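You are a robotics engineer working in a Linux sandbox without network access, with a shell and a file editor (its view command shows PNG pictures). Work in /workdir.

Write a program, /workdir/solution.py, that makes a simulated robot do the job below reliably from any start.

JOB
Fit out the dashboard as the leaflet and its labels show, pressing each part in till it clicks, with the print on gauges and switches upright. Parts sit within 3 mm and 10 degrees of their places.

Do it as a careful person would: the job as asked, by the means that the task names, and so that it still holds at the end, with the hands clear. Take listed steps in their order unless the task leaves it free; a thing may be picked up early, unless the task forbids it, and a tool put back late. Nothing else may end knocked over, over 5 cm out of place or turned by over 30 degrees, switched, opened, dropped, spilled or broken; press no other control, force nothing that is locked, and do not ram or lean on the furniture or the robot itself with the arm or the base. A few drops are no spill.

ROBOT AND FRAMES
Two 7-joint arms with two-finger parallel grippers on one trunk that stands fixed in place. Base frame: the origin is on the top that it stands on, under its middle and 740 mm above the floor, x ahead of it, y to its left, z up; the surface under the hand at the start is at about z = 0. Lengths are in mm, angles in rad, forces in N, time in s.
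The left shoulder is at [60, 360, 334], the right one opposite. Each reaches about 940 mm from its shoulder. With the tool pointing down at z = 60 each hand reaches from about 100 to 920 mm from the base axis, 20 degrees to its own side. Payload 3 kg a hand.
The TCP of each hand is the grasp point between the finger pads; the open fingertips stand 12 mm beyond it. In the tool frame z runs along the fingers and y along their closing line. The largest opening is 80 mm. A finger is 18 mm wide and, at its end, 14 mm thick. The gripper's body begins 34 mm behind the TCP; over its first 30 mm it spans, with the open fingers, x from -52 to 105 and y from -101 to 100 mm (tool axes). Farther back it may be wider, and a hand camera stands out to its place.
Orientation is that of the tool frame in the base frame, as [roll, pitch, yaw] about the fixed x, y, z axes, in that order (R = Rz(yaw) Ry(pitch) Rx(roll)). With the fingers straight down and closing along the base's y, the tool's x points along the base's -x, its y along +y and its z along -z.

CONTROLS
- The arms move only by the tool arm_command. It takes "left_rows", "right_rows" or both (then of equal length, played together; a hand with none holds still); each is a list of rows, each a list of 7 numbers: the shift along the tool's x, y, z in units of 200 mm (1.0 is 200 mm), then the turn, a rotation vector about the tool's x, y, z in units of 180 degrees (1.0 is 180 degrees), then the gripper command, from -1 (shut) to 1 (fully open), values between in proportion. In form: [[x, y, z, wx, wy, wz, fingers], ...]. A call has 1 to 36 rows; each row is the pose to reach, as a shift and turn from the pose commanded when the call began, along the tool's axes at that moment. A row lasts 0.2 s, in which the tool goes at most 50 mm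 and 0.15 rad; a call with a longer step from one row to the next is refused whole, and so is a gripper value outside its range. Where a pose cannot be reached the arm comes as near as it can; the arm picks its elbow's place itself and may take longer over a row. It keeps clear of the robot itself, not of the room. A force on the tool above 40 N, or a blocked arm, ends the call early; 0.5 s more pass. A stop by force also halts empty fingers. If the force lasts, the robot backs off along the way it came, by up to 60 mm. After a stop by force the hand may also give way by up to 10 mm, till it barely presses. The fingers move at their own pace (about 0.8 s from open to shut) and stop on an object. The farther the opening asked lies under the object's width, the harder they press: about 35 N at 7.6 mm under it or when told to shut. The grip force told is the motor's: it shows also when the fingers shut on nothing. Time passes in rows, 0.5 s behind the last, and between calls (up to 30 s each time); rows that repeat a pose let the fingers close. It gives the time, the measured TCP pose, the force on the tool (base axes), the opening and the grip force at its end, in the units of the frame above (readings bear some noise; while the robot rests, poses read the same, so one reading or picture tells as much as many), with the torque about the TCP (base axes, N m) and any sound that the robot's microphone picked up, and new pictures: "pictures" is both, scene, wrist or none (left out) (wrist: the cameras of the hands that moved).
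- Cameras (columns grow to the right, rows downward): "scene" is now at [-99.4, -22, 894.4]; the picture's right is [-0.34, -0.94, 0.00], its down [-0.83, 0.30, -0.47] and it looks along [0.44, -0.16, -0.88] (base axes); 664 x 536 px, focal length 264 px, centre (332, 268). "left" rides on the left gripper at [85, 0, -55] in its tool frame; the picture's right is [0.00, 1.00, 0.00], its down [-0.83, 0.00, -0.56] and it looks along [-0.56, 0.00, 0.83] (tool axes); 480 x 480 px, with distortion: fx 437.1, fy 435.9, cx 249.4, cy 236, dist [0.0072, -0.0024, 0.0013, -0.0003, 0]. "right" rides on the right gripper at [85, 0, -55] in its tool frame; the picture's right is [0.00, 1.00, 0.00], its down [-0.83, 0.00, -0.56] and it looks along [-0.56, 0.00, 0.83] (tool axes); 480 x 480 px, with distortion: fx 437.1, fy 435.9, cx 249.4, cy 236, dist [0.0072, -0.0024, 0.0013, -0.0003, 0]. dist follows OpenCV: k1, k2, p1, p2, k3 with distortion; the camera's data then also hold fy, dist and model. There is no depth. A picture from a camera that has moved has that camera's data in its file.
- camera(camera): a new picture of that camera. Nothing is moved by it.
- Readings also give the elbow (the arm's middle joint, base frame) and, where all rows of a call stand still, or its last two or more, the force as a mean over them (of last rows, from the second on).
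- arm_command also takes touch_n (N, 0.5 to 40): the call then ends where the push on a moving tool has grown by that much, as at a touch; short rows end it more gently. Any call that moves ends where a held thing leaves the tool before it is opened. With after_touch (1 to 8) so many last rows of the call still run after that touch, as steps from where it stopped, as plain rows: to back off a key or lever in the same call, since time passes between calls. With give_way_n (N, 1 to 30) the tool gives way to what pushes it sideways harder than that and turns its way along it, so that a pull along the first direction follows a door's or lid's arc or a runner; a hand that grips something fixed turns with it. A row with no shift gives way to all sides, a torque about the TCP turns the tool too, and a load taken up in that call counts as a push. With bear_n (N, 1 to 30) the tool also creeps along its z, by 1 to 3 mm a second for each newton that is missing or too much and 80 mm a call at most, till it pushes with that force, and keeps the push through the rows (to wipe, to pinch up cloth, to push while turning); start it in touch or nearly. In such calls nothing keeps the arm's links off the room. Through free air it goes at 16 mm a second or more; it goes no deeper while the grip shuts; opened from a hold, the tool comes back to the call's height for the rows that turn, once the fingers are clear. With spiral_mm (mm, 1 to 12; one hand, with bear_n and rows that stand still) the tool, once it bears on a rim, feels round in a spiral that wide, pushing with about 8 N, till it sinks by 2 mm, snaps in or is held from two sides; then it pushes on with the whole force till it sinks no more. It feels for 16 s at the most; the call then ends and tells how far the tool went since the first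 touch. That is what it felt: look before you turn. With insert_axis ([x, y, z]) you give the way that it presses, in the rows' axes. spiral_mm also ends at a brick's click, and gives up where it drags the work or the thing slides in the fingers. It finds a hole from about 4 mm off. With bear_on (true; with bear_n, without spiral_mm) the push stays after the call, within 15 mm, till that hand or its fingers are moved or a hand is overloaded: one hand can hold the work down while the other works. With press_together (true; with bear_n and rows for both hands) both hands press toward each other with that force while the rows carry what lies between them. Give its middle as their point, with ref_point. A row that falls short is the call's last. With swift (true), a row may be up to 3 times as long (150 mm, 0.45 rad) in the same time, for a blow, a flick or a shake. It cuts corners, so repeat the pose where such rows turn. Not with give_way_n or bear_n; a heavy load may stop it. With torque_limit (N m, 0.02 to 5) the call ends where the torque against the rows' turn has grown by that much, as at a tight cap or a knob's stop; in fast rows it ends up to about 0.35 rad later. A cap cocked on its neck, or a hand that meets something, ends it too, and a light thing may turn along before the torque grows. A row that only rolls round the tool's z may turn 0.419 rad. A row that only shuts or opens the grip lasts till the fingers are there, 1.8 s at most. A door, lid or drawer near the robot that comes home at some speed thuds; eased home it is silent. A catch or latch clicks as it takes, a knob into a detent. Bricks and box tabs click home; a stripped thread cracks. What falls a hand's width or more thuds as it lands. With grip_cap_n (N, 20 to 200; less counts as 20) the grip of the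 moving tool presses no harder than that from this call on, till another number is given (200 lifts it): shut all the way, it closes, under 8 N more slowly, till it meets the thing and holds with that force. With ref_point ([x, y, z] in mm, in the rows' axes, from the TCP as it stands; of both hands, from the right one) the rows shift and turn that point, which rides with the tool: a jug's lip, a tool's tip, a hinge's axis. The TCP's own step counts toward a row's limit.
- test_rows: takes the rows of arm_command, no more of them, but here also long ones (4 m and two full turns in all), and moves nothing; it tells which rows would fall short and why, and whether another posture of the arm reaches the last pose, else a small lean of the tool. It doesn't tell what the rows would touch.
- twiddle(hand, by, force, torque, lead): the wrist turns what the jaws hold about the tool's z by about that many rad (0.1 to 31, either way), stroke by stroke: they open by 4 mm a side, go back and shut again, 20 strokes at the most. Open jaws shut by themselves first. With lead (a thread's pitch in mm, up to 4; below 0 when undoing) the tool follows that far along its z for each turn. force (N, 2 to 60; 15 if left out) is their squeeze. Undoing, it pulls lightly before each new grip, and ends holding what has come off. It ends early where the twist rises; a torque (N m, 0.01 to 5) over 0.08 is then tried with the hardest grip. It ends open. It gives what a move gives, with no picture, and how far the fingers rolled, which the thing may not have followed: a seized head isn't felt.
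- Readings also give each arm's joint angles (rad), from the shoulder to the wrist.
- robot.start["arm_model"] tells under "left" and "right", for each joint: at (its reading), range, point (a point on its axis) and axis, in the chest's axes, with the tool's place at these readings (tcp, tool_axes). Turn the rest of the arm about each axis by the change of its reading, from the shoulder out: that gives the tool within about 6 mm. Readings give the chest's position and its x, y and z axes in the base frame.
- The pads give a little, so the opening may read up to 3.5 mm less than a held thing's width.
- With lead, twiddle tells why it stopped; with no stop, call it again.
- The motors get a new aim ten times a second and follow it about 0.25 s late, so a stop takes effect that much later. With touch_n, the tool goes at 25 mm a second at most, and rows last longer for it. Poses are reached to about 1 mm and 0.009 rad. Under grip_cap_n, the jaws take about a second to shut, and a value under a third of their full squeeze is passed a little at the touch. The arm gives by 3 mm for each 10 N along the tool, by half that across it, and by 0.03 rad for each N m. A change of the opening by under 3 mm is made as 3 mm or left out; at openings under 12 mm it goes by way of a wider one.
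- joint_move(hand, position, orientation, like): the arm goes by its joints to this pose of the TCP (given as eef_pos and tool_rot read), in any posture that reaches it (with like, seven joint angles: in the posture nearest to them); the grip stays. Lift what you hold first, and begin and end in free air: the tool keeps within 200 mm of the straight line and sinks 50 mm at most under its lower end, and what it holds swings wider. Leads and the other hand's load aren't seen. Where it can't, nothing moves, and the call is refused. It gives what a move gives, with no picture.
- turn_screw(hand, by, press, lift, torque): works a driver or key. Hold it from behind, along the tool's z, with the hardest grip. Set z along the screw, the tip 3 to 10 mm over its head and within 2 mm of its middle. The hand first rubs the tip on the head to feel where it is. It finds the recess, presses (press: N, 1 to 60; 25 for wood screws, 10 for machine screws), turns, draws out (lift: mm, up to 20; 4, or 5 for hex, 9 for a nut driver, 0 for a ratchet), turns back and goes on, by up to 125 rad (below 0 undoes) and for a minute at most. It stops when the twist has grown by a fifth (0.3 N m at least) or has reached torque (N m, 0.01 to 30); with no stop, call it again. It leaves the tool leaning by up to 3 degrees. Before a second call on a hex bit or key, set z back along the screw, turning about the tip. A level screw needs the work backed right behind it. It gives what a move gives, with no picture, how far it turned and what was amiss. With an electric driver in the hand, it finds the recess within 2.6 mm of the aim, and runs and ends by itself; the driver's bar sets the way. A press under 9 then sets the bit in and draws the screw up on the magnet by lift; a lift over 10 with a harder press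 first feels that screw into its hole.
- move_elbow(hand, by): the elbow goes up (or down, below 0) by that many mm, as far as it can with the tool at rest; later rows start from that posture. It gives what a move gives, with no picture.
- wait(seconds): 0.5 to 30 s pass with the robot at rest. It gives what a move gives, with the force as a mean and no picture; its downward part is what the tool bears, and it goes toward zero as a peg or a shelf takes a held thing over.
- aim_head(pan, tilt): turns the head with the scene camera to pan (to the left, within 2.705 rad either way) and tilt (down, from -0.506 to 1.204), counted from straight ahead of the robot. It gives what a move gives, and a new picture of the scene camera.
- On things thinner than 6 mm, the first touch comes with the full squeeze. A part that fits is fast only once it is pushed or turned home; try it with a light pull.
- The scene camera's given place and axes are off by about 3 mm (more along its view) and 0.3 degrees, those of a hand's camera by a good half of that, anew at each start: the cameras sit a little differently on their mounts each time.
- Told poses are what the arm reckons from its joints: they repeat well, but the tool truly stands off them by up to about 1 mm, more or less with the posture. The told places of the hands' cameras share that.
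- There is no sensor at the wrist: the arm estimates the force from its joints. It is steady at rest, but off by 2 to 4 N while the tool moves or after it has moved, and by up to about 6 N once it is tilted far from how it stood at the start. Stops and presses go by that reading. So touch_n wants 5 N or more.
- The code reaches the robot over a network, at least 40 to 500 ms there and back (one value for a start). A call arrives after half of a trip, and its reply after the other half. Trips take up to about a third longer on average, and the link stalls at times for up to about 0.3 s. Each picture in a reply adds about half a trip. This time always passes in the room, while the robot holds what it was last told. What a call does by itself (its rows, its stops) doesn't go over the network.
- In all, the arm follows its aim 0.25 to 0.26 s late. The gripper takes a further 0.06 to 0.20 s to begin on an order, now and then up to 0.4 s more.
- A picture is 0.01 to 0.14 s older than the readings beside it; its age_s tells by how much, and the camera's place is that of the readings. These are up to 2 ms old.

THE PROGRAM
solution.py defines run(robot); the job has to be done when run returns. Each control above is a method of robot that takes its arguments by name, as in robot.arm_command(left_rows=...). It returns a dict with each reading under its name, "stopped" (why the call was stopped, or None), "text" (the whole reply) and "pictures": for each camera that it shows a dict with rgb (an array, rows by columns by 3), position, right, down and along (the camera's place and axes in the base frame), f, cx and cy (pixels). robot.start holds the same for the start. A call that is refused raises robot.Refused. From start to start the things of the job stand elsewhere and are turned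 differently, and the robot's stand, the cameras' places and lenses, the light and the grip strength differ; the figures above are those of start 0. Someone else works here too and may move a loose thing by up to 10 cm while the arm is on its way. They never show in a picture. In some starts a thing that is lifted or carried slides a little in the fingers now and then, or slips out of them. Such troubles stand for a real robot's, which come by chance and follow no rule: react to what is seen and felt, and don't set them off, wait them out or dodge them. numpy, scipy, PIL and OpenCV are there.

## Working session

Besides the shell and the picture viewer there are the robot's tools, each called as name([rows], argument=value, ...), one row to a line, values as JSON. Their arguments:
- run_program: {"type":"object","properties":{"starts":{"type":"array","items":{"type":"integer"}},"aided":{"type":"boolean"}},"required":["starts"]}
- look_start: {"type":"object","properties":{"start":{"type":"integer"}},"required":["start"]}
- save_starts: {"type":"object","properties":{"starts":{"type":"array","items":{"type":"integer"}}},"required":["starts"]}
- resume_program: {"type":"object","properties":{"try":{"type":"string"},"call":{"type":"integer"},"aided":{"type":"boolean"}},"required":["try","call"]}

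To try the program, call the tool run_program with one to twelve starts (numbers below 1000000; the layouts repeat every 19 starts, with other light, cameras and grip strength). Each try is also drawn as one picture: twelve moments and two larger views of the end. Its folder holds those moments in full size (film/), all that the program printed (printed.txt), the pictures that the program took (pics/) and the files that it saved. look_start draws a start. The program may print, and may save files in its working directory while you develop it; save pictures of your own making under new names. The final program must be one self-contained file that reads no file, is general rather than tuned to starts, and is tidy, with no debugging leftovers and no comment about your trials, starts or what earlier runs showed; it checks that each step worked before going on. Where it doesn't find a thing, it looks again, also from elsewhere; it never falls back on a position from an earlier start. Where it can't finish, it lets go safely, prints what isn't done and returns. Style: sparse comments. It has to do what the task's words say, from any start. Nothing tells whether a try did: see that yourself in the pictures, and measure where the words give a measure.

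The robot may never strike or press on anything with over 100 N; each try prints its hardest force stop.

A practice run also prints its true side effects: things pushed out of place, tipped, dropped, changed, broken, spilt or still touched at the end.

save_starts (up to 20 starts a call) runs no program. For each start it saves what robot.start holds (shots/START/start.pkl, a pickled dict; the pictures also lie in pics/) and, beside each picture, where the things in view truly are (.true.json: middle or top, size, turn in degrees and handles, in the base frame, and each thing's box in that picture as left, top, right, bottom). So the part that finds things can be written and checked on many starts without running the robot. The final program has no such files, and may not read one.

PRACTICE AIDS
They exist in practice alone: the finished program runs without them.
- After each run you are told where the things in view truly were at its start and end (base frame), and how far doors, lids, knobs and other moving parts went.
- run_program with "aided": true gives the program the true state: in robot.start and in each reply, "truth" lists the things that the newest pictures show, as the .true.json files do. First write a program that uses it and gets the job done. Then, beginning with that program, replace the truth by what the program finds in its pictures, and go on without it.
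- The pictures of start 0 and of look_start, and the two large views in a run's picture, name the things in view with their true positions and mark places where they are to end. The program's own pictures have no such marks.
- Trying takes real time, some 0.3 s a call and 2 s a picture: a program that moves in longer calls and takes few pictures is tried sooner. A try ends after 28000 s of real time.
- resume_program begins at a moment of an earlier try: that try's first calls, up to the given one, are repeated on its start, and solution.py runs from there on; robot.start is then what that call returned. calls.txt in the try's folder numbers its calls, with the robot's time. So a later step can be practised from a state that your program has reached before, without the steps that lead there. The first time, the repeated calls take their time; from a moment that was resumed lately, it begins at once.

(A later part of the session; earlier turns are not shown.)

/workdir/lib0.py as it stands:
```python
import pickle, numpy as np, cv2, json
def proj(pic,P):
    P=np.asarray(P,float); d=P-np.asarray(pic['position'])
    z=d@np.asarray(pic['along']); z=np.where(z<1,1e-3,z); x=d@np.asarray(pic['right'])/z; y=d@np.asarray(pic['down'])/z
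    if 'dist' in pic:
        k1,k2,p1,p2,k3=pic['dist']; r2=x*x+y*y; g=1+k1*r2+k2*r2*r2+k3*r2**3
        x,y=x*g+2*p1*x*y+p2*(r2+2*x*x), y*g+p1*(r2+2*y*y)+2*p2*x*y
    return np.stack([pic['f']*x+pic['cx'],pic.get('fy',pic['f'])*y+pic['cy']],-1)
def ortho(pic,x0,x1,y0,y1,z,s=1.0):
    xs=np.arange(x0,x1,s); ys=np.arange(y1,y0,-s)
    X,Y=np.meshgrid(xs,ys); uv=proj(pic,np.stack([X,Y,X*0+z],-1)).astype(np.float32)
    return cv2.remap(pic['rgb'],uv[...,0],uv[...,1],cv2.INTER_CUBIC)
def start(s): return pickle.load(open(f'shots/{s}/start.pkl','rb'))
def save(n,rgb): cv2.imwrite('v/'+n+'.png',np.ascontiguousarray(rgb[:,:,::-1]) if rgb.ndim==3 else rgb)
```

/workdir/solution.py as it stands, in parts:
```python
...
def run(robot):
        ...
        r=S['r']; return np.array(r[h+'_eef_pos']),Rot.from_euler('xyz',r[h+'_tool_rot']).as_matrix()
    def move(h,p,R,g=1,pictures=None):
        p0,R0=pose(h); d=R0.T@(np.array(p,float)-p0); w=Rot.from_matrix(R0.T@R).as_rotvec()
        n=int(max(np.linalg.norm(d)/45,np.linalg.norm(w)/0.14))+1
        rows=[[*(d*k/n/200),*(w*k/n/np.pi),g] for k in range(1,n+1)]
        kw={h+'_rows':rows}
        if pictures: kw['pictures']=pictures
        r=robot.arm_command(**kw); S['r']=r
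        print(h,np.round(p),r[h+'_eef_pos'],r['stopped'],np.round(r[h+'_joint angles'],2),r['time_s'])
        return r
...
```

run_program(starts=[0], aided=true)

```text
start 0: the program ran to its end; ended at 29 s after 21 calls; force stops 0; side effects: none; picture: runs/003_start0/film.png
truly, at the start (base frame, mm): fuel gauge middle [213.0, 57.0, 20.0], turned -62.0 degrees; volt gauge middle [365.0, -52.0, 20.0], turned -32.0 degrees; trim gauge middle [263.0, -12.0, 20.0], turned -48.0 degrees; rocker switch middle [310.0, -129.0, 18.0], turned -73.0 degrees; blade fuse middle [506.0, -614.0, 19.0], turned -12.0 degrees; rocker switch middle [245.0, -168.0, 18.0], turned -16.0 degrees; blade fuse middle [612.0, -636.0, 19.0], turned -12.0 degrees; rocker switch middle [236.0, -99.0, 18.0], turned -39.0 degrees; blade fuse middle [436.0, -599.0, 19.0], turned -12.0 degrees; rocker switch middle [155.0, -176.0, 18.0], turned -22.0 degrees; blade fuse middle [577.0, -629.0, 19.0], turned -12.0 degrees; rocker switch middle [166.0, -28.0, 18.0], turned -20.0 degrees; blade fuse middle [471.0, -607.0, 19.0], turned -12.0 degrees; rocker switch middle [71.0, -131.0, 18.0], turned -20.0 degrees; blade fuse middle [541.0, -621.0, 19.0], turned -12.0 degrees; fuse cover middle [638.0, -516.0, 13.0], turned -40.0 degrees
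truly, at the end (base frame, mm): fuel gauge middle [213.0, 57.0, 20.0], turned -62.0 degrees; volt gauge middle [365.0, -52.0, 20.0], turned -32.0 degrees; trim gauge middle [263.0, -12.0, 20.0], turned -48.0 degrees; rocker switch middle [310.0, -129.0, 18.0], turned -73.0 degrees; rocker switch middle [245.0, -168.0, 18.0], turned -16.0 degrees; rocker switch middle [236.0, -99.0, 18.0], turned -39.0 degrees; rocker switch middle [155.0, -176.0, 18.0], turned -22.0 degrees; rocker switch middle [166.0, -28.0, 18.0], turned -20.0 degrees; rocker switch middle [71.0, -131.0, 18.0], turned -20.0 degrees; fuse cover middle [638.0, -516.0, 13.0], turned -40.0 degrees; power outlet middle [683.0, -383.0, 22.0], turned -47.0 degrees; outlet cap middle [732.0, -510.0, 9.0], turned -73.0 degrees; stop button middle [846.0, -392.0, 22.0], turned -58.0 degrees; bedding compound tin middle [233.0, 431.0, 60.0], turned -33.0 degrees
left [400 300 400] [399.9, 300.2, 399.9] None [ 0.39 -0.7  -0.18  2.52 -0.12  1.3   0.29] 2.8
right [ 476. -274.  401.] [476.2, -273.7, 401.7] None [ 0.08 -0.61  0.04  2.58  0.38  0.86 -0.87] 5.0
right [503. -97. 319.] [503.0, -97.0, 320.2] None [ 0.17 -0.25  0.36  2.51  0.42  0.48 -0.57] 7.3
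right [ 643. -247.  319.] [643.7, -247.2, 319.0] None [ 0.04  0.02  0.12  2.2   0.46  0.62 -0.97] 9.6
right [ 487. -283.  357.] [487.8, -282.3, 357.0] None [ 0.09 -0.03  0.21  2.02 -0.26  1.69 -0.43] 12.4
time_s: 12.4
left_eef_pos: [400.0, 299.9, 399.9]
left_tool_rot: [-3.141, 0.0, -3.141]
left_contact_force: [0.0, 0.7, -2.5]
left_moment: [0.04, 0.08, 0.23]
left_opening: 80.0
left_finger_force: 0.0
left_joint angles: [0.393, -0.693, -0.176, 2.524, -0.117, 1.304, 0.288]
left_elbow: [-63.0, 427.0, 629.0]
right_eef_pos: [487.8, -282.3, 357.0]
right_tool_rot: [-3.131, -0.59, -2.365]
right_contact_force: [0.2, -0.2, -0.1]
right_moment: [0.02, 0.13, 0.24]
right_opening: 80.0
right_finger_force: 0.1
right_joint angles: [0.094, -0.033, 0.213, 2.018, -0.26, 1.686, -0.433]
right_elbow: [128.0, -335.9, 653.1]
right joints allow a turn about the tool's z of: [2.443, -3.142]
chest position: [-0.1, -0.0, 334.1]
chest axes: [[1.0, 0.0, 0.0], [0.0, 1.0, 0.0], [0.0, 0.0, 1.0]]
head pan, tilt: [-0.349, 1.08]
right [ 428. -222.  187.] [425.8, -221.4, 187.1] None [ 0.17  0.1   0.28  2.33 -0.22  1.3  -0.21] 14.6
right [ 548. -342.  187.] [547.9, -343.4, 186.4] None [ 0.03  0.3   0.13  2.05 -0.38  1.32 -0.43] 16.6
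right [ 401. -369.  243.] [400.1, -368.2, 243.4] None [-0.04 -0.53  0.02  2.84  0.02  0.82 -0.82] 18.8
right [ 694. -457.  225.] [694.6, -457.7, 222.0] None [-0.12  0.49 -0.02  1.64 -0.08  1.18 -0.44] 21.4
right [ 505. -625.  152.] [505.6, -626.4, 151.6] None [-0.35  0.24 -0.16  2.25 -0.13  0.77 -0.76] 24.1
right [ 226. -104.  225.] [223.8, -104.8, 224.0] None [ 0.53 -0.56  0.49  2.84  0.32  1.02 -0.05] 28.2
```

```bash
cd /workdir; ls runs/003_start0 runs/003_start0/pics; head -5 runs/003_start0/calls.txt | cut -c1-200; python3 -c "
from lib0 import *
sh=pickle.load(open('runs/003_start0/shots.pkl','rb'))
save('a',np.hstack([cv2.resize(sh[i]['rgb'],None,fx=1.6,fy=1.6,interpolation=cv2.INTER_CUBIC) for i in (1,2)]))
save('b',np.vstack([np.hstack([sh[i]['rgb'] for i in r]) for r in ((3,4,5),(7,8,9))]))
"
```

```text
runs/003_start0:
calls.txt
film
film.png
pics
printed.txt
shots.pkl
solution.py

runs/003_start0/pics:
000_left.json
000_left.png
000_right.json
000_right.png
000_scene.json
000_scene.png
004_right.json
004_right.png
006_right.json
006_right.png
008_right.json
008_right.png
011_right.json
011_right.png
013_right.json
013_right.png
015_right.json
015_right.png
018_right.json
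018_right.png
020_right.json
020_right.png
023_right.json
023_right.png
025_right.json
025_right.png
1 2.8 s arm_command
2 5.0 s arm_command
3 5.3 s camera
4 7.3 s arm_command
5 7.6 s camera
```

View /workdir/v/a.png

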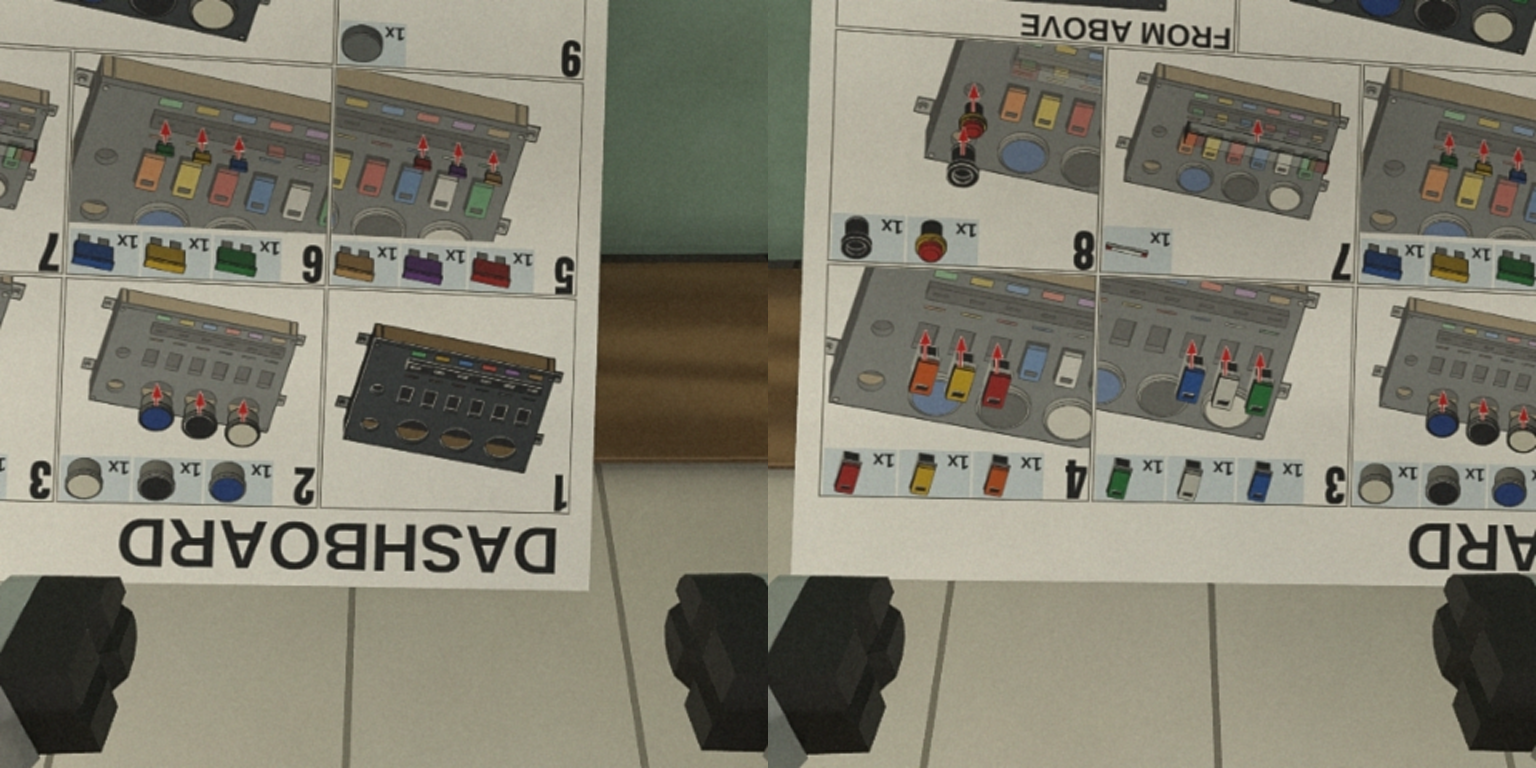

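View /workdir/v/b.png

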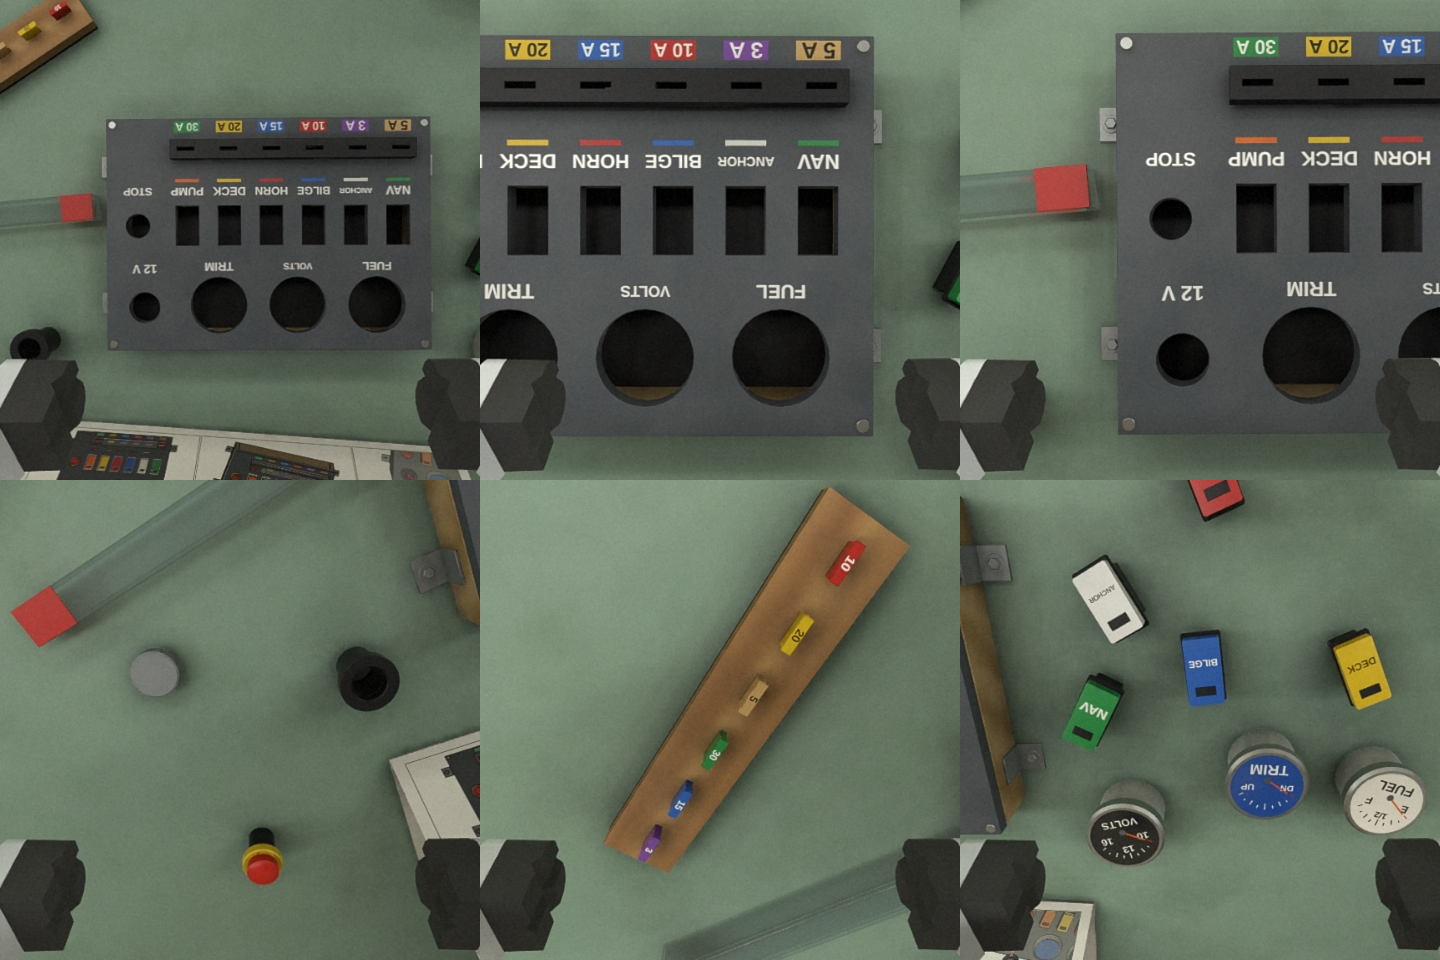

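```bash
cd /workdir; ls runs/003_start0/film; python3 -c "
from lib0 import *
import glob
sh=pickle.load(open('runs/003_start0/shots.pkl','rb'))
a=cv2.resize(sh[0]['rgb'][::-1,::-1][100:],None,fx=1.6,fy=1.6,interpolation=cv2.INTER_CUBIC)
b=cv2.imread(sorted(glob.glob('runs/003_start0/film/*'))[5])[:,:,::-1]; print(b.shape)
b=cv2.resize(b,None,fx=a.shape[0]/b.shape[0],fy=a.shape[0]/b.shape[0])
save('a',np.hstack([a,b]))
"
```

```text
00_0s.png
01_0s.png
02_5s.png
03_5s.png
04_12s.png
05_12s.png
06_19s.png
07_19s.png
08_24s.png
09_24s.png
10_29s.png
11_29s.png
(400, 640, 3)
```

View /workdir/v/a.png

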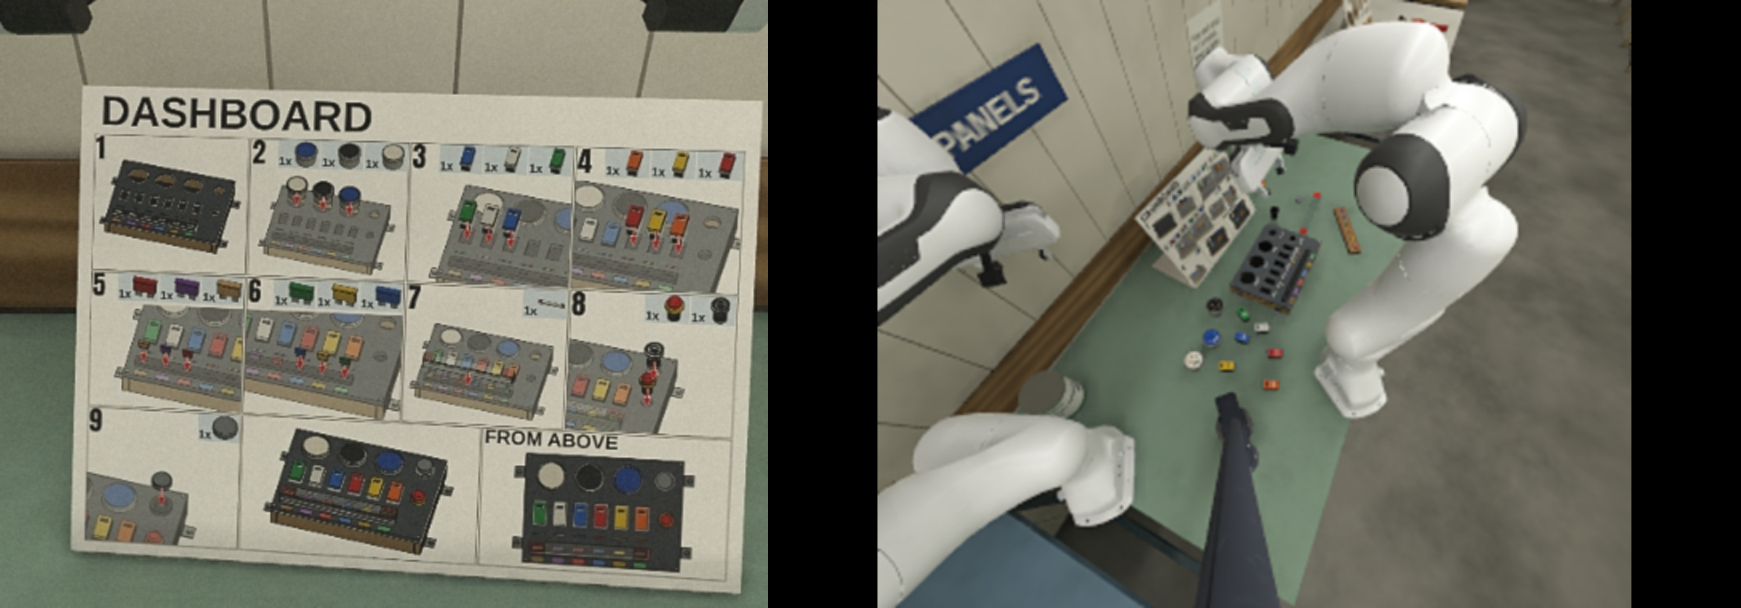

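```bash
cd /workdir; cat > xbase.py <<'E'
import numpy as np, pickle
from scipy.spatial.transform import Rotation as Rot
CAM=np.array([85,0,-55.]); AL=np.array([-0.5615,0,0.8275])
def down(yaw,tilt=0,roll=0):
    return Rot.from_euler('z',yaw,degrees=True).as_matrix()@np.diag([-1.,1,-1])@Rot.from_euler('y',tilt,degrees=True).as_matrix()@Rot.from_euler('x',roll,degrees=True).as_matrix()
class X:
    def __init__(s,robot):
        s.robot=robot; s.r=robot.start; s.g={h:s.r[h+'_opening']/40-1 if s.r[h+'_finger_force']<3 else -1 for h in('left','right')}; s.shots={}
    def pose(s,h): return np.array(s.r[h+'_eef_pos']),Rot.from_euler('xyz',s.r[h+'_tool_rot']).as_matrix()
    def rep(s,h,tag=''):
        r=s.r; extra=[l for l in r['text'].split('\n') if not l.startswith(('left','right','chest','head','time_s'))]
        print('%.1f'%r['time_s'],h[0],tag,r[h+'_eef_pos'],r[h+'_tool_rot'],'F',r[h+'_contact_force'],'o',r[h+'_opening'],r[h+'_finger_force'],' '.join(extra))
    def move(s,h,p,R=None,g=None,step=45,hold=0,quiet=False,**kw):
        p0,R0=s.pose(h); R=R0 if R is None else R
        if g is not None: s.g[h]=min(1,max(-1,g/40-1))
        d=R0.T@(np.array(p,float)-p0); w=Rot.from_matrix(R0.T@R).as_rotvec()
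        n=int(max(np.linalg.norm(d)/step,np.linalg.norm(w)/0.14))+1
        rows=[[*(d*k/n/200),*(w*k/n/np.pi),s.g[h]] for k in range(1,n+1)]
        rows+=[rows[-1]]*hold
        s.r=s.robot.arm_command(**{h+'_rows':rows},**kw)
        if not quiet or s.r['stopped']: s.rep(h,str(np.round(p,1)))
        return s.r
    def rel(s,h,d,**kw): return s.move(h,s.pose(h)[0]+np.array(d,float),**kw)
    def grip(s,h,g,**kw):
        s.g[h]=min(1,max(-1,g/40-1)); s.r=s.robot.arm_command(**{h+'_rows':[[0]*6+[s.g[h]]]*2},**kw); s.rep(h,'grip')
    def shot(s,h,name):
        s.r=s.robot.camera(camera=h); s.shots[name]=s.r['pictures'][h]; pickle.dump(s.shots,open('shots.pkl','wb'))
    def look(s,h,target,dist,yaw,tilt,name=None):
        R=down(yaw,tilt); s.move(h,np.array(target,float)-R@(AL*dist+CAM),R,quiet=True)
        if name: s.shot(h,name)
E
cat > e.py <<'E'
def run(robot):
    x=X(robot); h='right'
    x.move('left',[400,300,400],down(0),quiet=True)
    x.move(h,[430,-480,250],down(45),quiet=True)
    # positioning probe
    x.move(h,[430,-480,60],down(45))
    for k in range(3): x.move(h,[430,-480,60],down(45))
    for d in (0.3,0.3,0.3,-0.3,-0.3,-0.3,1,-1,3,-3): x.rel(h,[d,0,0])
    x.rel(h,[0,0,-20]); x.rel(h,[0,0,20])
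    x.grip(h,0)
    x.shot(h,'closed')
    x.move(h,[430,-480,0],down(45),touch_n=6,step=5)
    print(x.r['text'])
    x.rel(h,[0,0,30]); x.grip(h,40)
    x.move(h,[430,-480,0],down(45),touch_n=6,step=5)
    x.rel(h,[0,0,200]); 
    def show(name,p,yaw,zg,op):
        x.move(h,[p[0],p[1],220],down(yaw),g=op,quiet=True)
        x.move(h,[p[0],p[1],zg+25],down(yaw),quiet=True); x.move(h,[p[0],p[1],zg],down(yaw),step=10,touch_n=8)
        x.grip(h,0); x.shot(h,name+'_grip'); P,R=x.pose(h)
        x.rel(h,[0,0,30],step=10); x.move(h,[p[0],p[1],260],quiet=True)
        x.move(h,[330,-330,260],down(45),quiet=True)
        for k,Rs in enumerate((down(90,-75),down(90,-75)@Rot.from_euler('z',90,degrees=True).as_matrix())):
            x.move(h,[300,-20,230],Rs,quiet=True)
            x.look('left',[300,0,230],210,-90,49)
            x.shot('left',name+str(k)); x.shots[name+str(k)]['other']=x.pose(h)
            x.rel('left',[0,100,60],quiet=True)
        x.move(h,[330,-330,260],down(45),quiet=True)
        x.move(h,[P[0],P[1],220],R,quiet=True); x.move(h,P+[0,0,25],R,quiet=True);x.move(h,P+[0,0,25],R,quiet=True); x.move(h,P,R,step=10,touch_n=8); x.grip(h,op); x.rel(h,[0,0,200],quiet=True)
    x.move('left',[300,200,450],down(-90,49))
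    show('gauge',[213,57],58,44,80)
    show('switch',[166,-28],70,40,60)
    show('fuse',[506,-614],-12,33,30)
    show('outlet',[683,-383],20,48,60)
    show('stop',[846,-392],20,40,60)
    show('cap',[732,-510],20,22,60)
    show('cover',[638,-516],-40,28,50)
    pickle.dump(x.shots,open('shots.pkl','wb'))
E
cat xbase.py e.py > solution.py
```

```text
(no output)
```

run_program(starts=[0])

```text
start 0: the program crashed; ended at 25 s after 20 calls; force stops 0; side effects: none; picture: runs/004_start0/film.png
truly, at the start (base frame, mm): fuel gauge middle [213.0, 57.0, 20.0], turned -62.0 degrees; volt gauge middle [365.0, -52.0, 20.0], turned -32.0 degrees; trim gauge middle [263.0, -12.0, 20.0], turned -48.0 degrees; rocker switch middle [310.0, -129.0, 18.0], turned -73.0 degrees; blade fuse middle [506.0, -614.0, 19.0], turned -12.0 degrees; rocker switch middle [245.0, -168.0, 18.0], turned -16.0 degrees; blade fuse middle [612.0, -636.0, 19.0], turned -12.0 degrees; rocker switch middle [236.0, -99.0, 18.0], turned -39.0 degrees; blade fuse middle [436.0, -599.0, 19.0], turned -12.0 degrees; rocker switch middle [155.0, -176.0, 18.0], turned -22.0 degrees; blade fuse middle [577.0, -629.0, 19.0], turned -12.0 degrees; rocker switch middle [166.0, -28.0, 18.0], turned -20.0 degrees; blade fuse middle [471.0, -607.0, 19.0], turned -12.0 degrees; rocker switch middle [71.0, -131.0, 18.0], turned -20.0 degrees; blade fuse middle [541.0, -621.0, 19.0], turned -12.0 degrees; fuse cover middle [638.0, -516.0, 13.0], turned -40.0 degrees
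truly, at the end (base frame, mm): fuel gauge middle [213.0, 57.0, 20.0], turned -62.0 degrees; volt gauge middle [365.0, -52.0, 20.0], turned -32.0 degrees; trim gauge middle [263.0, -12.0, 20.0], turned -48.0 degrees; rocker switch middle [310.0, -129.0, 18.0], turned -73.0 degrees; rocker switch middle [245.0, -168.0, 18.0], turned -16.0 degrees; rocker switch middle [236.0, -99.0, 18.0], turned -39.0 degrees; rocker switch middle [155.0, -176.0, 18.0], turned -22.0 degrees; rocker switch middle [166.0, -28.0, 18.0], turned -20.0 degrees; rocker switch middle [71.0, -131.0, 18.0], turned -20.0 degrees; fuse cover middle [638.0, -516.0, 13.0], turned -40.0 degrees; power outlet middle [683.0, -383.0, 22.0], turned -47.0 degrees; outlet cap middle [732.0, -510.0, 9.0], turned -73.0 degrees; stop button middle [846.0, -392.0, 22.0], turned -58.0 degrees; fuse stand middle [524.0, -618.0, 8.0], turned -12.0 degrees; bedding compound tin middle [233.0, 431.0, 60.0], turned -33.0 degrees; panel leaflet middle [678.0, -106.0, 133.0], turned -49.0 degrees
7.3 r [ 430 -480   60] [429.6, -479.8, 60.5] [3.138, 0.002, -2.353] F [-1.3, 0.5, 0.0] o 80.0 0.1 
8.3 r [ 430 -480   60] [429.5, -479.7, 59.4] [3.14, 0.002, -2.361] F [-1.0, 0.6, -0.8] o 80.0 0.2 
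9.3 r [ 430 -480   60] [430.6, -480.0, 60.4] [3.141, -0.004, -2.355] F [-1.3, 1.0, 0.0] o 80.0 0.0 
10.2 r [ 430 -480   60] [430.2, -479.8, 59.9] [-3.14, -0.004, -2.355] F [-0.1, 0.0, 1.2] o 80.0 0.1 
11.2 r [ 430.5 -479.8   59.9] [430.3, -479.8, 60.1] [-3.14, -0.004, -2.355] F [-0.7, 0.4, 0.8] o 80.0 0.1 
12.2 r [ 430.6 -479.8   60.1] [430.3, -479.8, 60.1] [3.141, -0.004, -2.355] F [-0.7, 0.3, 0.7] o 80.0 0.1 
13.3 r [ 430.6 -479.8   60.1] [431.1, -480.3, 60.1] [3.141, -0.004, -2.355] F [-1.2, 0.9, -0.1] o 80.0 0.0 
14.3 r [ 430.8 -480.3   60.1] [431.0, -480.3, 60.1] [3.141, -0.004, -2.355] F [-1.3, 1.0, -0.3] o 80.0 0.0 
15.3 r [ 430.7 -480.3   60.1] [430.4, -480.2, 60.0] [3.141, -0.004, -2.355] F [-0.2, 1.0, 0.9] o 80.0 0.0 
16.2 r [ 430.1 -480.2   60. ] [430.4, -480.2, 60.0] [3.141, -0.004, -2.355] F [-0.2, 0.9, 0.9] o 80.0 0.0 
17.2 r [ 431.4 -480.2   60. ] [430.4, -480.1, 60.0] [3.141, -0.004, -2.355] F [-0.2, 1.0, 0.8] o 80.0 0.1 
18.2 r [ 429.4 -480.1   60. ] [430.4, -480.1, 60.0] [3.141, -0.004, -2.355] F [-0.2, 1.1, 0.8] o 80.0 0.1 
19.2 r [ 433.4 -480.1   60. ] [432.7, -479.7, 59.9] [3.141, -0.004, -2.355] F [0.1, 0.6, 1.1] o 80.0 0.0 
20.2 r [ 429.7 -479.7   59.9] [429.9, -480.0, 59.9] [-3.14, -0.004, -2.355] F [0.8, 0.1, 0.3] o 80.0 0.0 
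21.2 r [ 429.9 -480.    39.9] [429.8, -479.7, 39.9] [3.141, -0.004, -2.355] F [-0.5, 0.2, 0.9] o 80.0 0.1 
22.2 r [ 429.8 -479.7   59.9] [429.9, -479.9, 59.9] [-3.14, -0.002, -2.355] F [0.7, -0.7, -1.4] o 80.0 0.0 
24.0 r grip [429.8, -479.9, 59.9] [-3.138, -0.002, -2.354] F [0.5, -0.8, -0.8] o 0.0 27.7 
Traceback (most recent call last):
  File "solution.py", line 42, in run
    x.move(h,[430,-480,0],down(45),touch_n=6,step=5)
    ~~~~~~^^^^^^^^^^^^^^^^^^^^^^^^^^^^^^^^^^^^^^^^^^
  File "solution.py", line 14, in move
    p0,R0=s.pose(h); R=R0 if R is None else R
          ~~~~~~^^^
  File "solution.py", line 9, in pose
    def pose(s,h): return np.array(s.r[h+'_eef_pos']),Rot.from_euler('xyz',s.r[h+'_tool_rot']).as_matrix()
                                   ~~~^^^^^^^^^^^^^^
KeyError: 'right_eef_pos'
```

```bash
cd /workdir; sed -i "s/s.r=s.robot.camera(camera=h); s.shots\[name\]=s.r\['pictures'\]\[h\];/s.shots[name]=s.robot.camera(camera=h)['pictures'][h];/" xbase.py
python3 - <<'E'
s=open('e.py').read()
a=s.index("    for k in range(3)"); b=s.index("    x.grip(h,0)")
s=s[:a]+s[b:]
open('e.py','w').write(s)
E
cat xbase.py e.py > solution.py
```

```text
(no output)
```

run_program(starts=[0], aided=true)

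```text
start 0: the program ran to its end; ended at 316 s after 172 calls; force stops 3, the hardest at 40 N; side effects: none; picture: runs/005_start0/film.png
truly, at the start (base frame, mm): fuel gauge middle [213.0, 57.0, 20.0], turned -62.0 degrees; volt gauge middle [365.0, -52.0, 20.0], turned -32.0 degrees; trim gauge middle [263.0, -12.0, 20.0], turned -48.0 degrees; rocker switch middle [310.0, -129.0, 18.0], turned -73.0 degrees; blade fuse middle [506.0, -614.0, 19.0], turned -12.0 degrees; rocker switch middle [245.0, -168.0, 18.0], turned -16.0 degrees; blade fuse middle [612.0, -636.0, 19.0], turned -12.0 degrees; rocker switch middle [236.0, -99.0, 18.0], turned -39.0 degrees; blade fuse middle [436.0, -599.0, 19.0], turned -12.0 degrees; rocker switch middle [155.0, -176.0, 18.0], turned -22.0 degrees; blade fuse middle [577.0, -629.0, 19.0], turned -12.0 degrees; rocker switch middle [166.0, -28.0, 18.0], turned -20.0 degrees; blade fuse middle [471.0, -607.0, 19.0], turned -12.0 degrees; rocker switch middle [71.0, -131.0, 18.0], turned -20.0 degrees; blade fuse middle [541.0, -621.0, 19.0], turned -12.0 degrees; fuse cover middle [638.0, -516.0, 13.0], turned -40.0 degrees
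truly, at the end (base frame, mm): fuel gauge middle [205.0, 63.0, 20.0], turned -65.0 degrees; volt gauge middle [365.0, -52.0, 20.0], turned -32.0 degrees; trim gauge middle [263.0, -12.0, 20.0], turned -48.0 degrees; rocker switch middle [310.0, -129.0, 18.0], turned -73.0 degrees; rocker switch middle [245.0, -168.0, 18.0], turned -16.0 degrees; blade fuse middle [610.0, -635.0, 19.0], turned -12.0 degrees; rocker switch middle [236.0, -99.0, 18.0], turned -39.0 degrees; rocker switch middle [155.0, -176.0, 18.0], turned -22.0 degrees; blade fuse middle [575.0, -628.0, 19.0], turned -12.0 degrees; rocker switch middle [166.0, -28.0, 18.0], turned -20.0 degrees; rocker switch middle [71.0, -131.0, 18.0], turned -20.0 degrees; blade fuse middle [539.0, -621.0, 19.0], turned -12.0 degrees; fuse cover middle [638.0, -516.0, 13.0], turned -40.0 degrees; power outlet middle [683.0, -382.0, 22.0], turned -49.0 degrees; outlet cap middle [732.0, -511.0, 9.0], turned -73.0 degrees; stop button middle [846.0, -393.0, 22.0], turned -58.0 degrees
ops so far: 3, the hardest at 40 N stopped in row 3 (right hand): the force on the tool changed by as much as was asked; the commanded pose now lies on the row's line, as far along as the tool got
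185.0 r grip [683.1, -382.2, 49.6] [3.142, -0.005, -2.792] F [-0.1, 0.8, 0.7] o 59.5 0.0 stops so far: 3, the hardest at 40 N
192.0 r [ 846 -392   40] [846.2, -392.1, 40.4] [3.14, 0.005, -2.791] F [-1.0, -0.5, 0.4] o 59.5 0.0 stops so far: 3, the hardest at 40 N
193.6 r grip [846.1, -392.1, 41.1] [3.135, 0.0, -2.791] F [0.9, 0.9, 1.1] o 29.0 35.6 stops so far: 3, the hardest at 40 N
195.4 r [ 846.1 -392.1   71.1] [846.0, -392.4, 70.7] [3.135, 0.0, -2.791] F [-0.1, -0.4, -0.6] o 29.0 35.0 stops so far: 3, the hardest at 40 N
226.2 r [ 846.1 -392.1   41.1] [846.2, -392.4, 41.3] [3.136, 0.008, -2.791] F [0.4, 1.6, 2.8] o 29.0 35.0 stops so far: 3, the hardest at 40 N
227.8 r grip [845.4, -391.6, 40.4] [3.133, 0.005, -2.791] F [-1.0, 1.1, -0.9] o 60.1 0.0 stops so far: 3, the hardest at 40 N
236.2 r [ 732 -510   22] [731.6, -509.8, 22.6] [3.14, 0.005, -2.793] F [-1.0, -0.7, 2.1] o 60.1 0.2 stops so far: 3, the hardest at 40 N
237.8 r grip [731.5, -510.1, 22.4] [3.14, 0.005, -2.793] F [-0.7, -0.8, 2.1] o 28.9 35.2 stops so far: 3, the hardest at 40 N
240.0 r [ 731.5 -510.1   52.4] [731.9, -510.1, 52.4] [3.14, 0.007, -2.793] F [0.3, -1.2, 0.3] o 28.9 35.3 stops so far: 3, the hardest at 40 N
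271.5 r [ 731.5 -510.1   22.4] [731.8, -510.3, 22.1] [-3.14, 0.004, -2.789] F [0.3, 1.7, 1.5] o 28.9 35.0 stops so far: 3, the hardest at 40 N
273.0 r grip [731.7, -510.3, 22.0] [-3.138, 0.004, -2.789] F [0.4, 1.7, 1.8] o 59.8 0.1 stops so far: 3, the hardest at 40 N
280.7 r [ 638 -516   28] [638.3, -516.5, 28.2] [3.136, 0.005, 2.445] F [0.0, 0.7, 2.3] o 49.8 0.0 stops so far: 3, the hardest at 40 N
282.3 r grip [638.3, -516.4, 28.4] [3.135, 0.005, 2.445] F [0.3, 0.4, 1.8] o 24.8 35.5 stops so far: 3, the hardest at 40 N
284.3 r [ 638.3 -516.4   58.4] [638.2, -517.1, 58.3] [3.136, 0.003, 2.443] F [-0.7, 0.6, -1.1] o 24.8 35.1 stops so far: 3, the hardest at 40 N
312.3 r [ 638.3 -516.4   28.4] [638.1, -516.7, 31.2] [3.138, 0.003, 2.438] F [0.5, 0.5, 2.0] o 24.6 34.7 stops so far: 3, the hardest at 40 N stopped in row 3 (right hand): the force on the tool changed by as much as was asked; the commanded pose now lies on the row's line, as far along as the tool got
314.0 r grip [638.1, -516.7, 31.1] [3.138, 0.003, 2.438] F [0.4, 1.0, 1.3] o 49.7 0.0 stops so far: 3, the hardest at 40 N
```

```bash
cd /workdir; head -42 runs/005_start0/printed.txt | grep -v '^left\|^right\|^chest\|^head' | sed 's/the commanded pose now lies.*//' | cut -c1-420 | head -30; python3 -c "
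from lib0 import *
sh=pickle.load(open('runs/005_start0/shots.pkl','rb'))
N=['gauge','switch','fuse','outlet','stop','cap','cover']
def c(n): return cv2.resize(sh[n]['rgb'][130:350,140:360],None,fx=1,fy=1)
save('a',np.vstack([np.hstack([c(n+k) for n in N]) for k in '01']+[np.hstack([sh[n+'_grip']['rgb'][260:480,140:360] for n in N])]))
"
```

```text
6.6 r [ 430 -480   60] [430.1, -479.9, 60.8] [3.136, 0.0, -2.363] F [-1.2, -0.5, -0.1] o 80.0 0.1 
8.6 r grip [429.7, -479.9, 60.6] [3.136, 0.0, -2.363] F [-0.9, -0.7, 0.0] o 0.0 26.7 
12.2 r [ 430 -480    0] [429.8, -479.9, 12.5] [3.14, -0.002, -2.355] F [-0.7, 0.9, -0.8] o 0.7 0.0 stops so far: 1, the hardest at 40 N stopped in row 12 (right hand): the force on the tool passed its limit at 40 N (the readings are from after the stop); the commanded pose is now the measured one
time_s: 12.2
stops so far: 1, the hardest at 40 N
stopped in row 12 (right hand): the force on the tool passed its limit at 40 N (the readings are from after the stop); the commanded pose is now the measured one
13.3 r [ 429.8 -479.9   42.5] [429.3, -479.8, 41.2] [3.136, 0.0, -2.356] F [-0.7, 0.3, -1.7] o 0.0 0.1 stops so far: 1, the hardest at 40 N
14.8 r grip [429.5, -479.9, 41.5] [3.136, -0.002, -2.354] F [-0.7, -0.4, -0.9] o 40.0 0.1 stops so far: 1, the hardest at 40 N
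17.2 r [ 430 -480    0] [428.8, -479.8, 11.9] [3.136, -0.002, -2.354] F [0.2, -0.3, -0.1] o 40.0 0.2 stops so far: 2, the hardest at 40 N stopped in row 8 (right hand): the force on the tool passed its limit at 40 N (the readings are from after the stop); the commanded pose is now the measured one
19.0 r [ 428.8 -479.8  211.9] [428.9, -480.1, 211.1] [3.135, 0.002, -2.354] F [1.0, 0.6, 0.0] o 40.0 0.0 stops so far: 2, the hardest at 40 N
22.4 l [300 200 450] [299.5, 200.1, 450.6] [-3.136, -0.854, 1.566] F [-2.7, 1.5, -0.7] o 80.0 0.0 stops so far: 2, the hardest at 40 N
29.1 r [213  57  44] [213.4, 57.5, 44.1] [3.14, 0.005, -2.126] F [-0.3, 0.6, 0.8] o 80.0 0.2 stops so far: 2, the hardest at 40 N
30.7 r grip [213.5, 57.4, 44.2] [3.141, 0.005, -2.126] F [-0.3, 0.9, 1.0] o 56.6 35.1 stops so far: 2, the hardest at 40 N
32.8 r [213.5  57.4  74.2] [213.8, 57.3, 74.1] [3.14, 0.007, -2.128] F [0.1, -1.2, 0.4] o 32.6 0.1 stops so far: 2, the hardest at 40 N stopped in row 4 (right hand): the held thing left the tool; the commanded pose is now the measured one
61.8 r [213.5  57.4  44.2] [214.0, 57.3, 53.6] [-3.14, 0.002, -2.124] F [0.2, 0.7, 0.5] o 0.0 26.6 stops so far: 3, the hardest at 40 N stopped in row 3 (right hand): the force on the tool passed its limit at 40 N (the readings are from after the stop); the commanded pose is now the measured one
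63.6 r grip [214.0, 57.3, 53.6] [-3.14, 0.002, -2.124] F [0.2, 0.7, 0.5] o 80.0 0.0 stops so far: 3, the hardest at 40 N
69.8 r [166 -28  40] [165.9, -27.5, 39.8] [-3.14, 0.002, -1.92] F [-0.9, 0.4, 1.6] o 60.1 0.1 stops so far: 3, the hardest at 40 N
71.5 r grip [165.8, -27.5, 40.0] [-3.14, 0.002, -1.918] F [-0.7, 0.6, 2.0] o 21.4 35.0 stops so far: 3, the hardest at 40 N
73.5 r [165.8 -27.5  70. ] [165.0, -27.4, 70.3] [-3.14, 0.0, -1.918] F [-0.5, -0.9, -0.7] o 21.4 34.6 stops so far: 3, the hardest at 40 N
99.9 r [165.8 -27.5  40. ] [166.1, -27.2, 40.0] [-3.138, 0.002, -1.922] F [-0.7, 1.0, 1.0] o 21.4 35.2 stops so far: 3, the hardest at 40 N
101.5 r grip [166.0, -27.2, 39.9] [-3.138, 0.002, -1.922] F [-0.7, 0.9, 1.6] o 59.5 0.0 stops so far: 3, the hardest at 40 N
110.7 r [ 506 -614   33] [506.7, -614.3, 33.6] [3.138, 0.007, 2.936] F [-1.1, 0.2, 2.1] o 29.5 0.0 stops so far: 3, the hardest at 40 N
```

View /workdir/v/a.png

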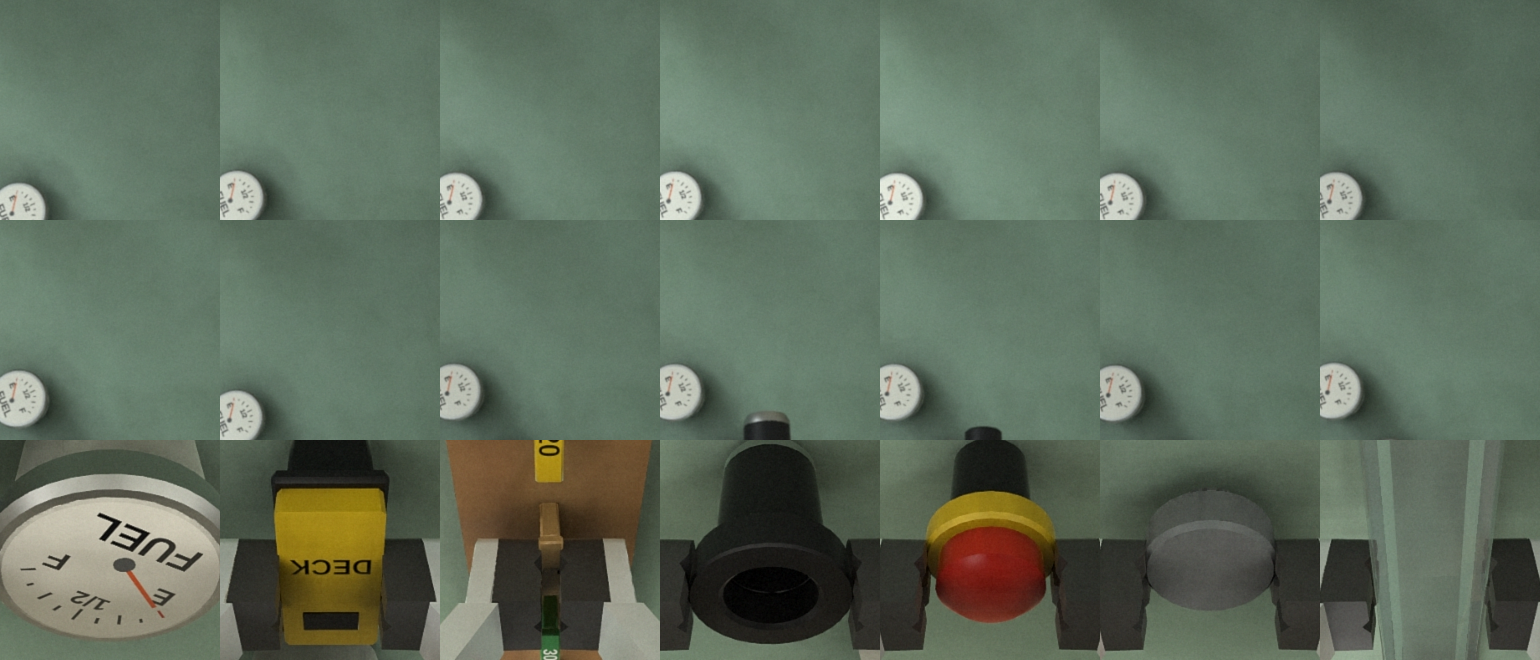

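View /workdir/v/a.png

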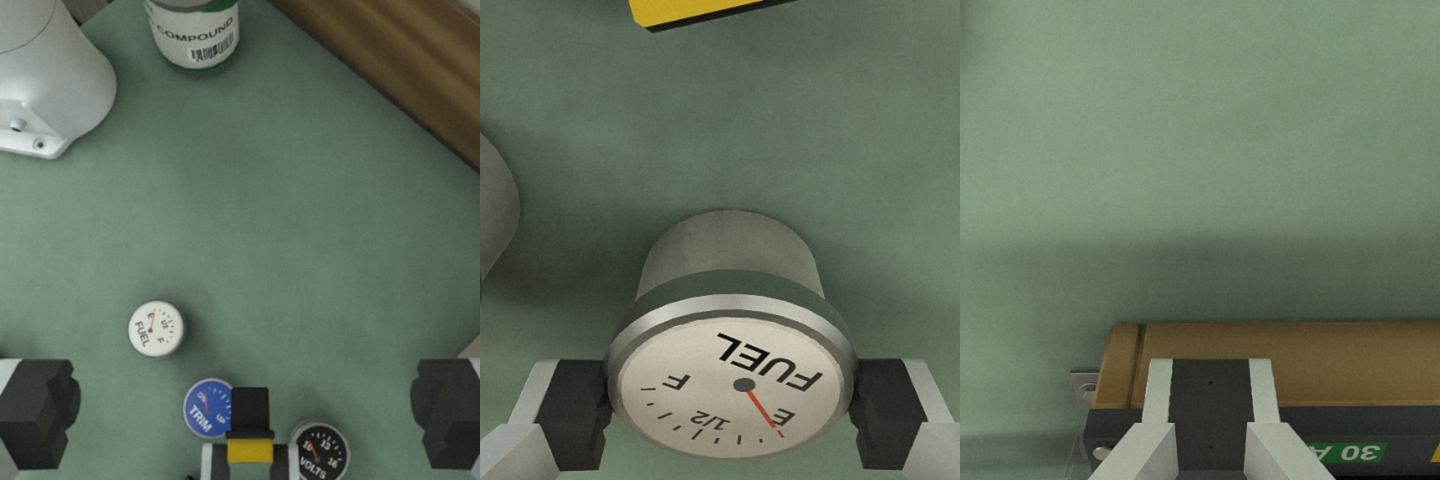

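```bash
cd /workdir; sed -n '/ 506 -614/,$p' runs/005_start0/printed.txt | head -9 | cut -c1-130; cat > e.py <<'E'
def run(robot):
    x=X(robot); h='right'
    x.move('left',[400,300,400],down(0),quiet=True)
    x.move(h,[430,-400,250],down(45),quiet=True)
    k=0
    for t,d,yaw,tilt in (([460,-310,45],330,45,34),([460,-310,45],330,-45,34),([460,-310,45],330,0,10),([460,-310,45],300,90,20),
        ([400,-250,45],200,45,34),([520,-370,45],200,45,34),([430,-350,45],180,45,34),([380,-290,45],180,45,34),([480,-400,45],180,45,34),([430,-350,45],250,0,0),([480,-300,45],220,-45,0)):
        x.look(h,t,d,yaw,tilt,'panel%d'%k); k+=1
    def side(name,t,yaw,d=190,tilt=-30):
        R=down(yaw,tilt); p=np.array(t,float)-R@(AL*d+CAM)
        x.move(h,[p[0],p[1],260],R,quiet=True); x.move(h,p,R); x.shot(h,name); x.rel(h,[0,0,170],quiet=True)
    side('fuse',[506,-614,20],-102,tilt=-25)
    side('fuse_end',[436,-599,20],-12,tilt=-25)
    side('cap',[732,-510,10],0,tilt=-25,d=200)
    side('outlet',[683,-383,20],10,tilt=-15,d=210)
    side('stop',[846,-392,20],0,tilt=-25)
    side('coverend',[720,-585,15],-20,tilt=-25)
    x.move(h,[430,-400,280],down(45),quiet=True)
    side('gauge',[213,57,20],90,tilt=-25,d=210)
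    side('switch',[166,-28,20],110,tilt=-25,d=200)
    side('switch2',[310,-129,20],107,tilt=-15,d=200)
    x.move(h,[430,-400,280],down(45),quiet=True)
E
cat xbase.py e.py > solution.py
```

```text
110.7 r [ 506 -614   33] [506.7, -614.3, 33.6] [3.138, 0.007, 2.936] F [-1.1, 0.2, 2.1] o 29.5 0.0 stops so far: 3, the hardest at
112.1 r grip [506.6, -614.3, 33.7] [3.138, -0.002, 2.936] F [-1.6, 0.3, 1.6] o 4.0 34.9 stops so far: 3, the hardest at 40 N
114.1 r [ 506.6 -614.3   63.7] [506.1, -614.1, 63.2] [3.138, -0.002, 2.936] F [-0.6, 0.2, -0.4] o 4.0 35.5 stops so far: 3, the ha
140.4 r [ 506.6 -614.3   33.7] [506.6, -613.6, 43.2] [3.14, -0.002, 2.932] F [0.1, 0.0, 0.3] o 4.0 35.2 stops so far: 3, the harde
142.0 r grip [506.6, -613.7, 43.2] [3.14, -0.002, 2.932] F [0.2, -0.1, 0.5] o 30.0 0.0 stops so far: 3, the hardest at 40 N
150.9 r [ 683 -383   48] [682.4, -382.8, 47.0] [3.14, -0.004, -2.794] F [-0.1, 0.3, 0.6] o 60.1 0.1 stops so far: 3, the hardest a
153.0 r grip [682.9, -382.9, 47.3] [3.14, -0.002, -2.794] F [-0.9, 0.4, 1.3] o 35.0 34.8 stops so far: 3, the hardest at 40 N
155.0 r [ 682.9 -382.9   77.3] [682.8, -383.4, 77.6] [3.14, -0.004, -2.794] F [-0.4, 0.1, -0.8] o 35.0 34.5 stops so far: 3, the h
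183.4 r [ 682.9 -382.9   47.3] [683.1, -382.2, 49.6] [3.142, -0.005, -2.792] F [-0.2, 0.8, 1.5] o 34.6 33.7 stops so far: 3, the h
```

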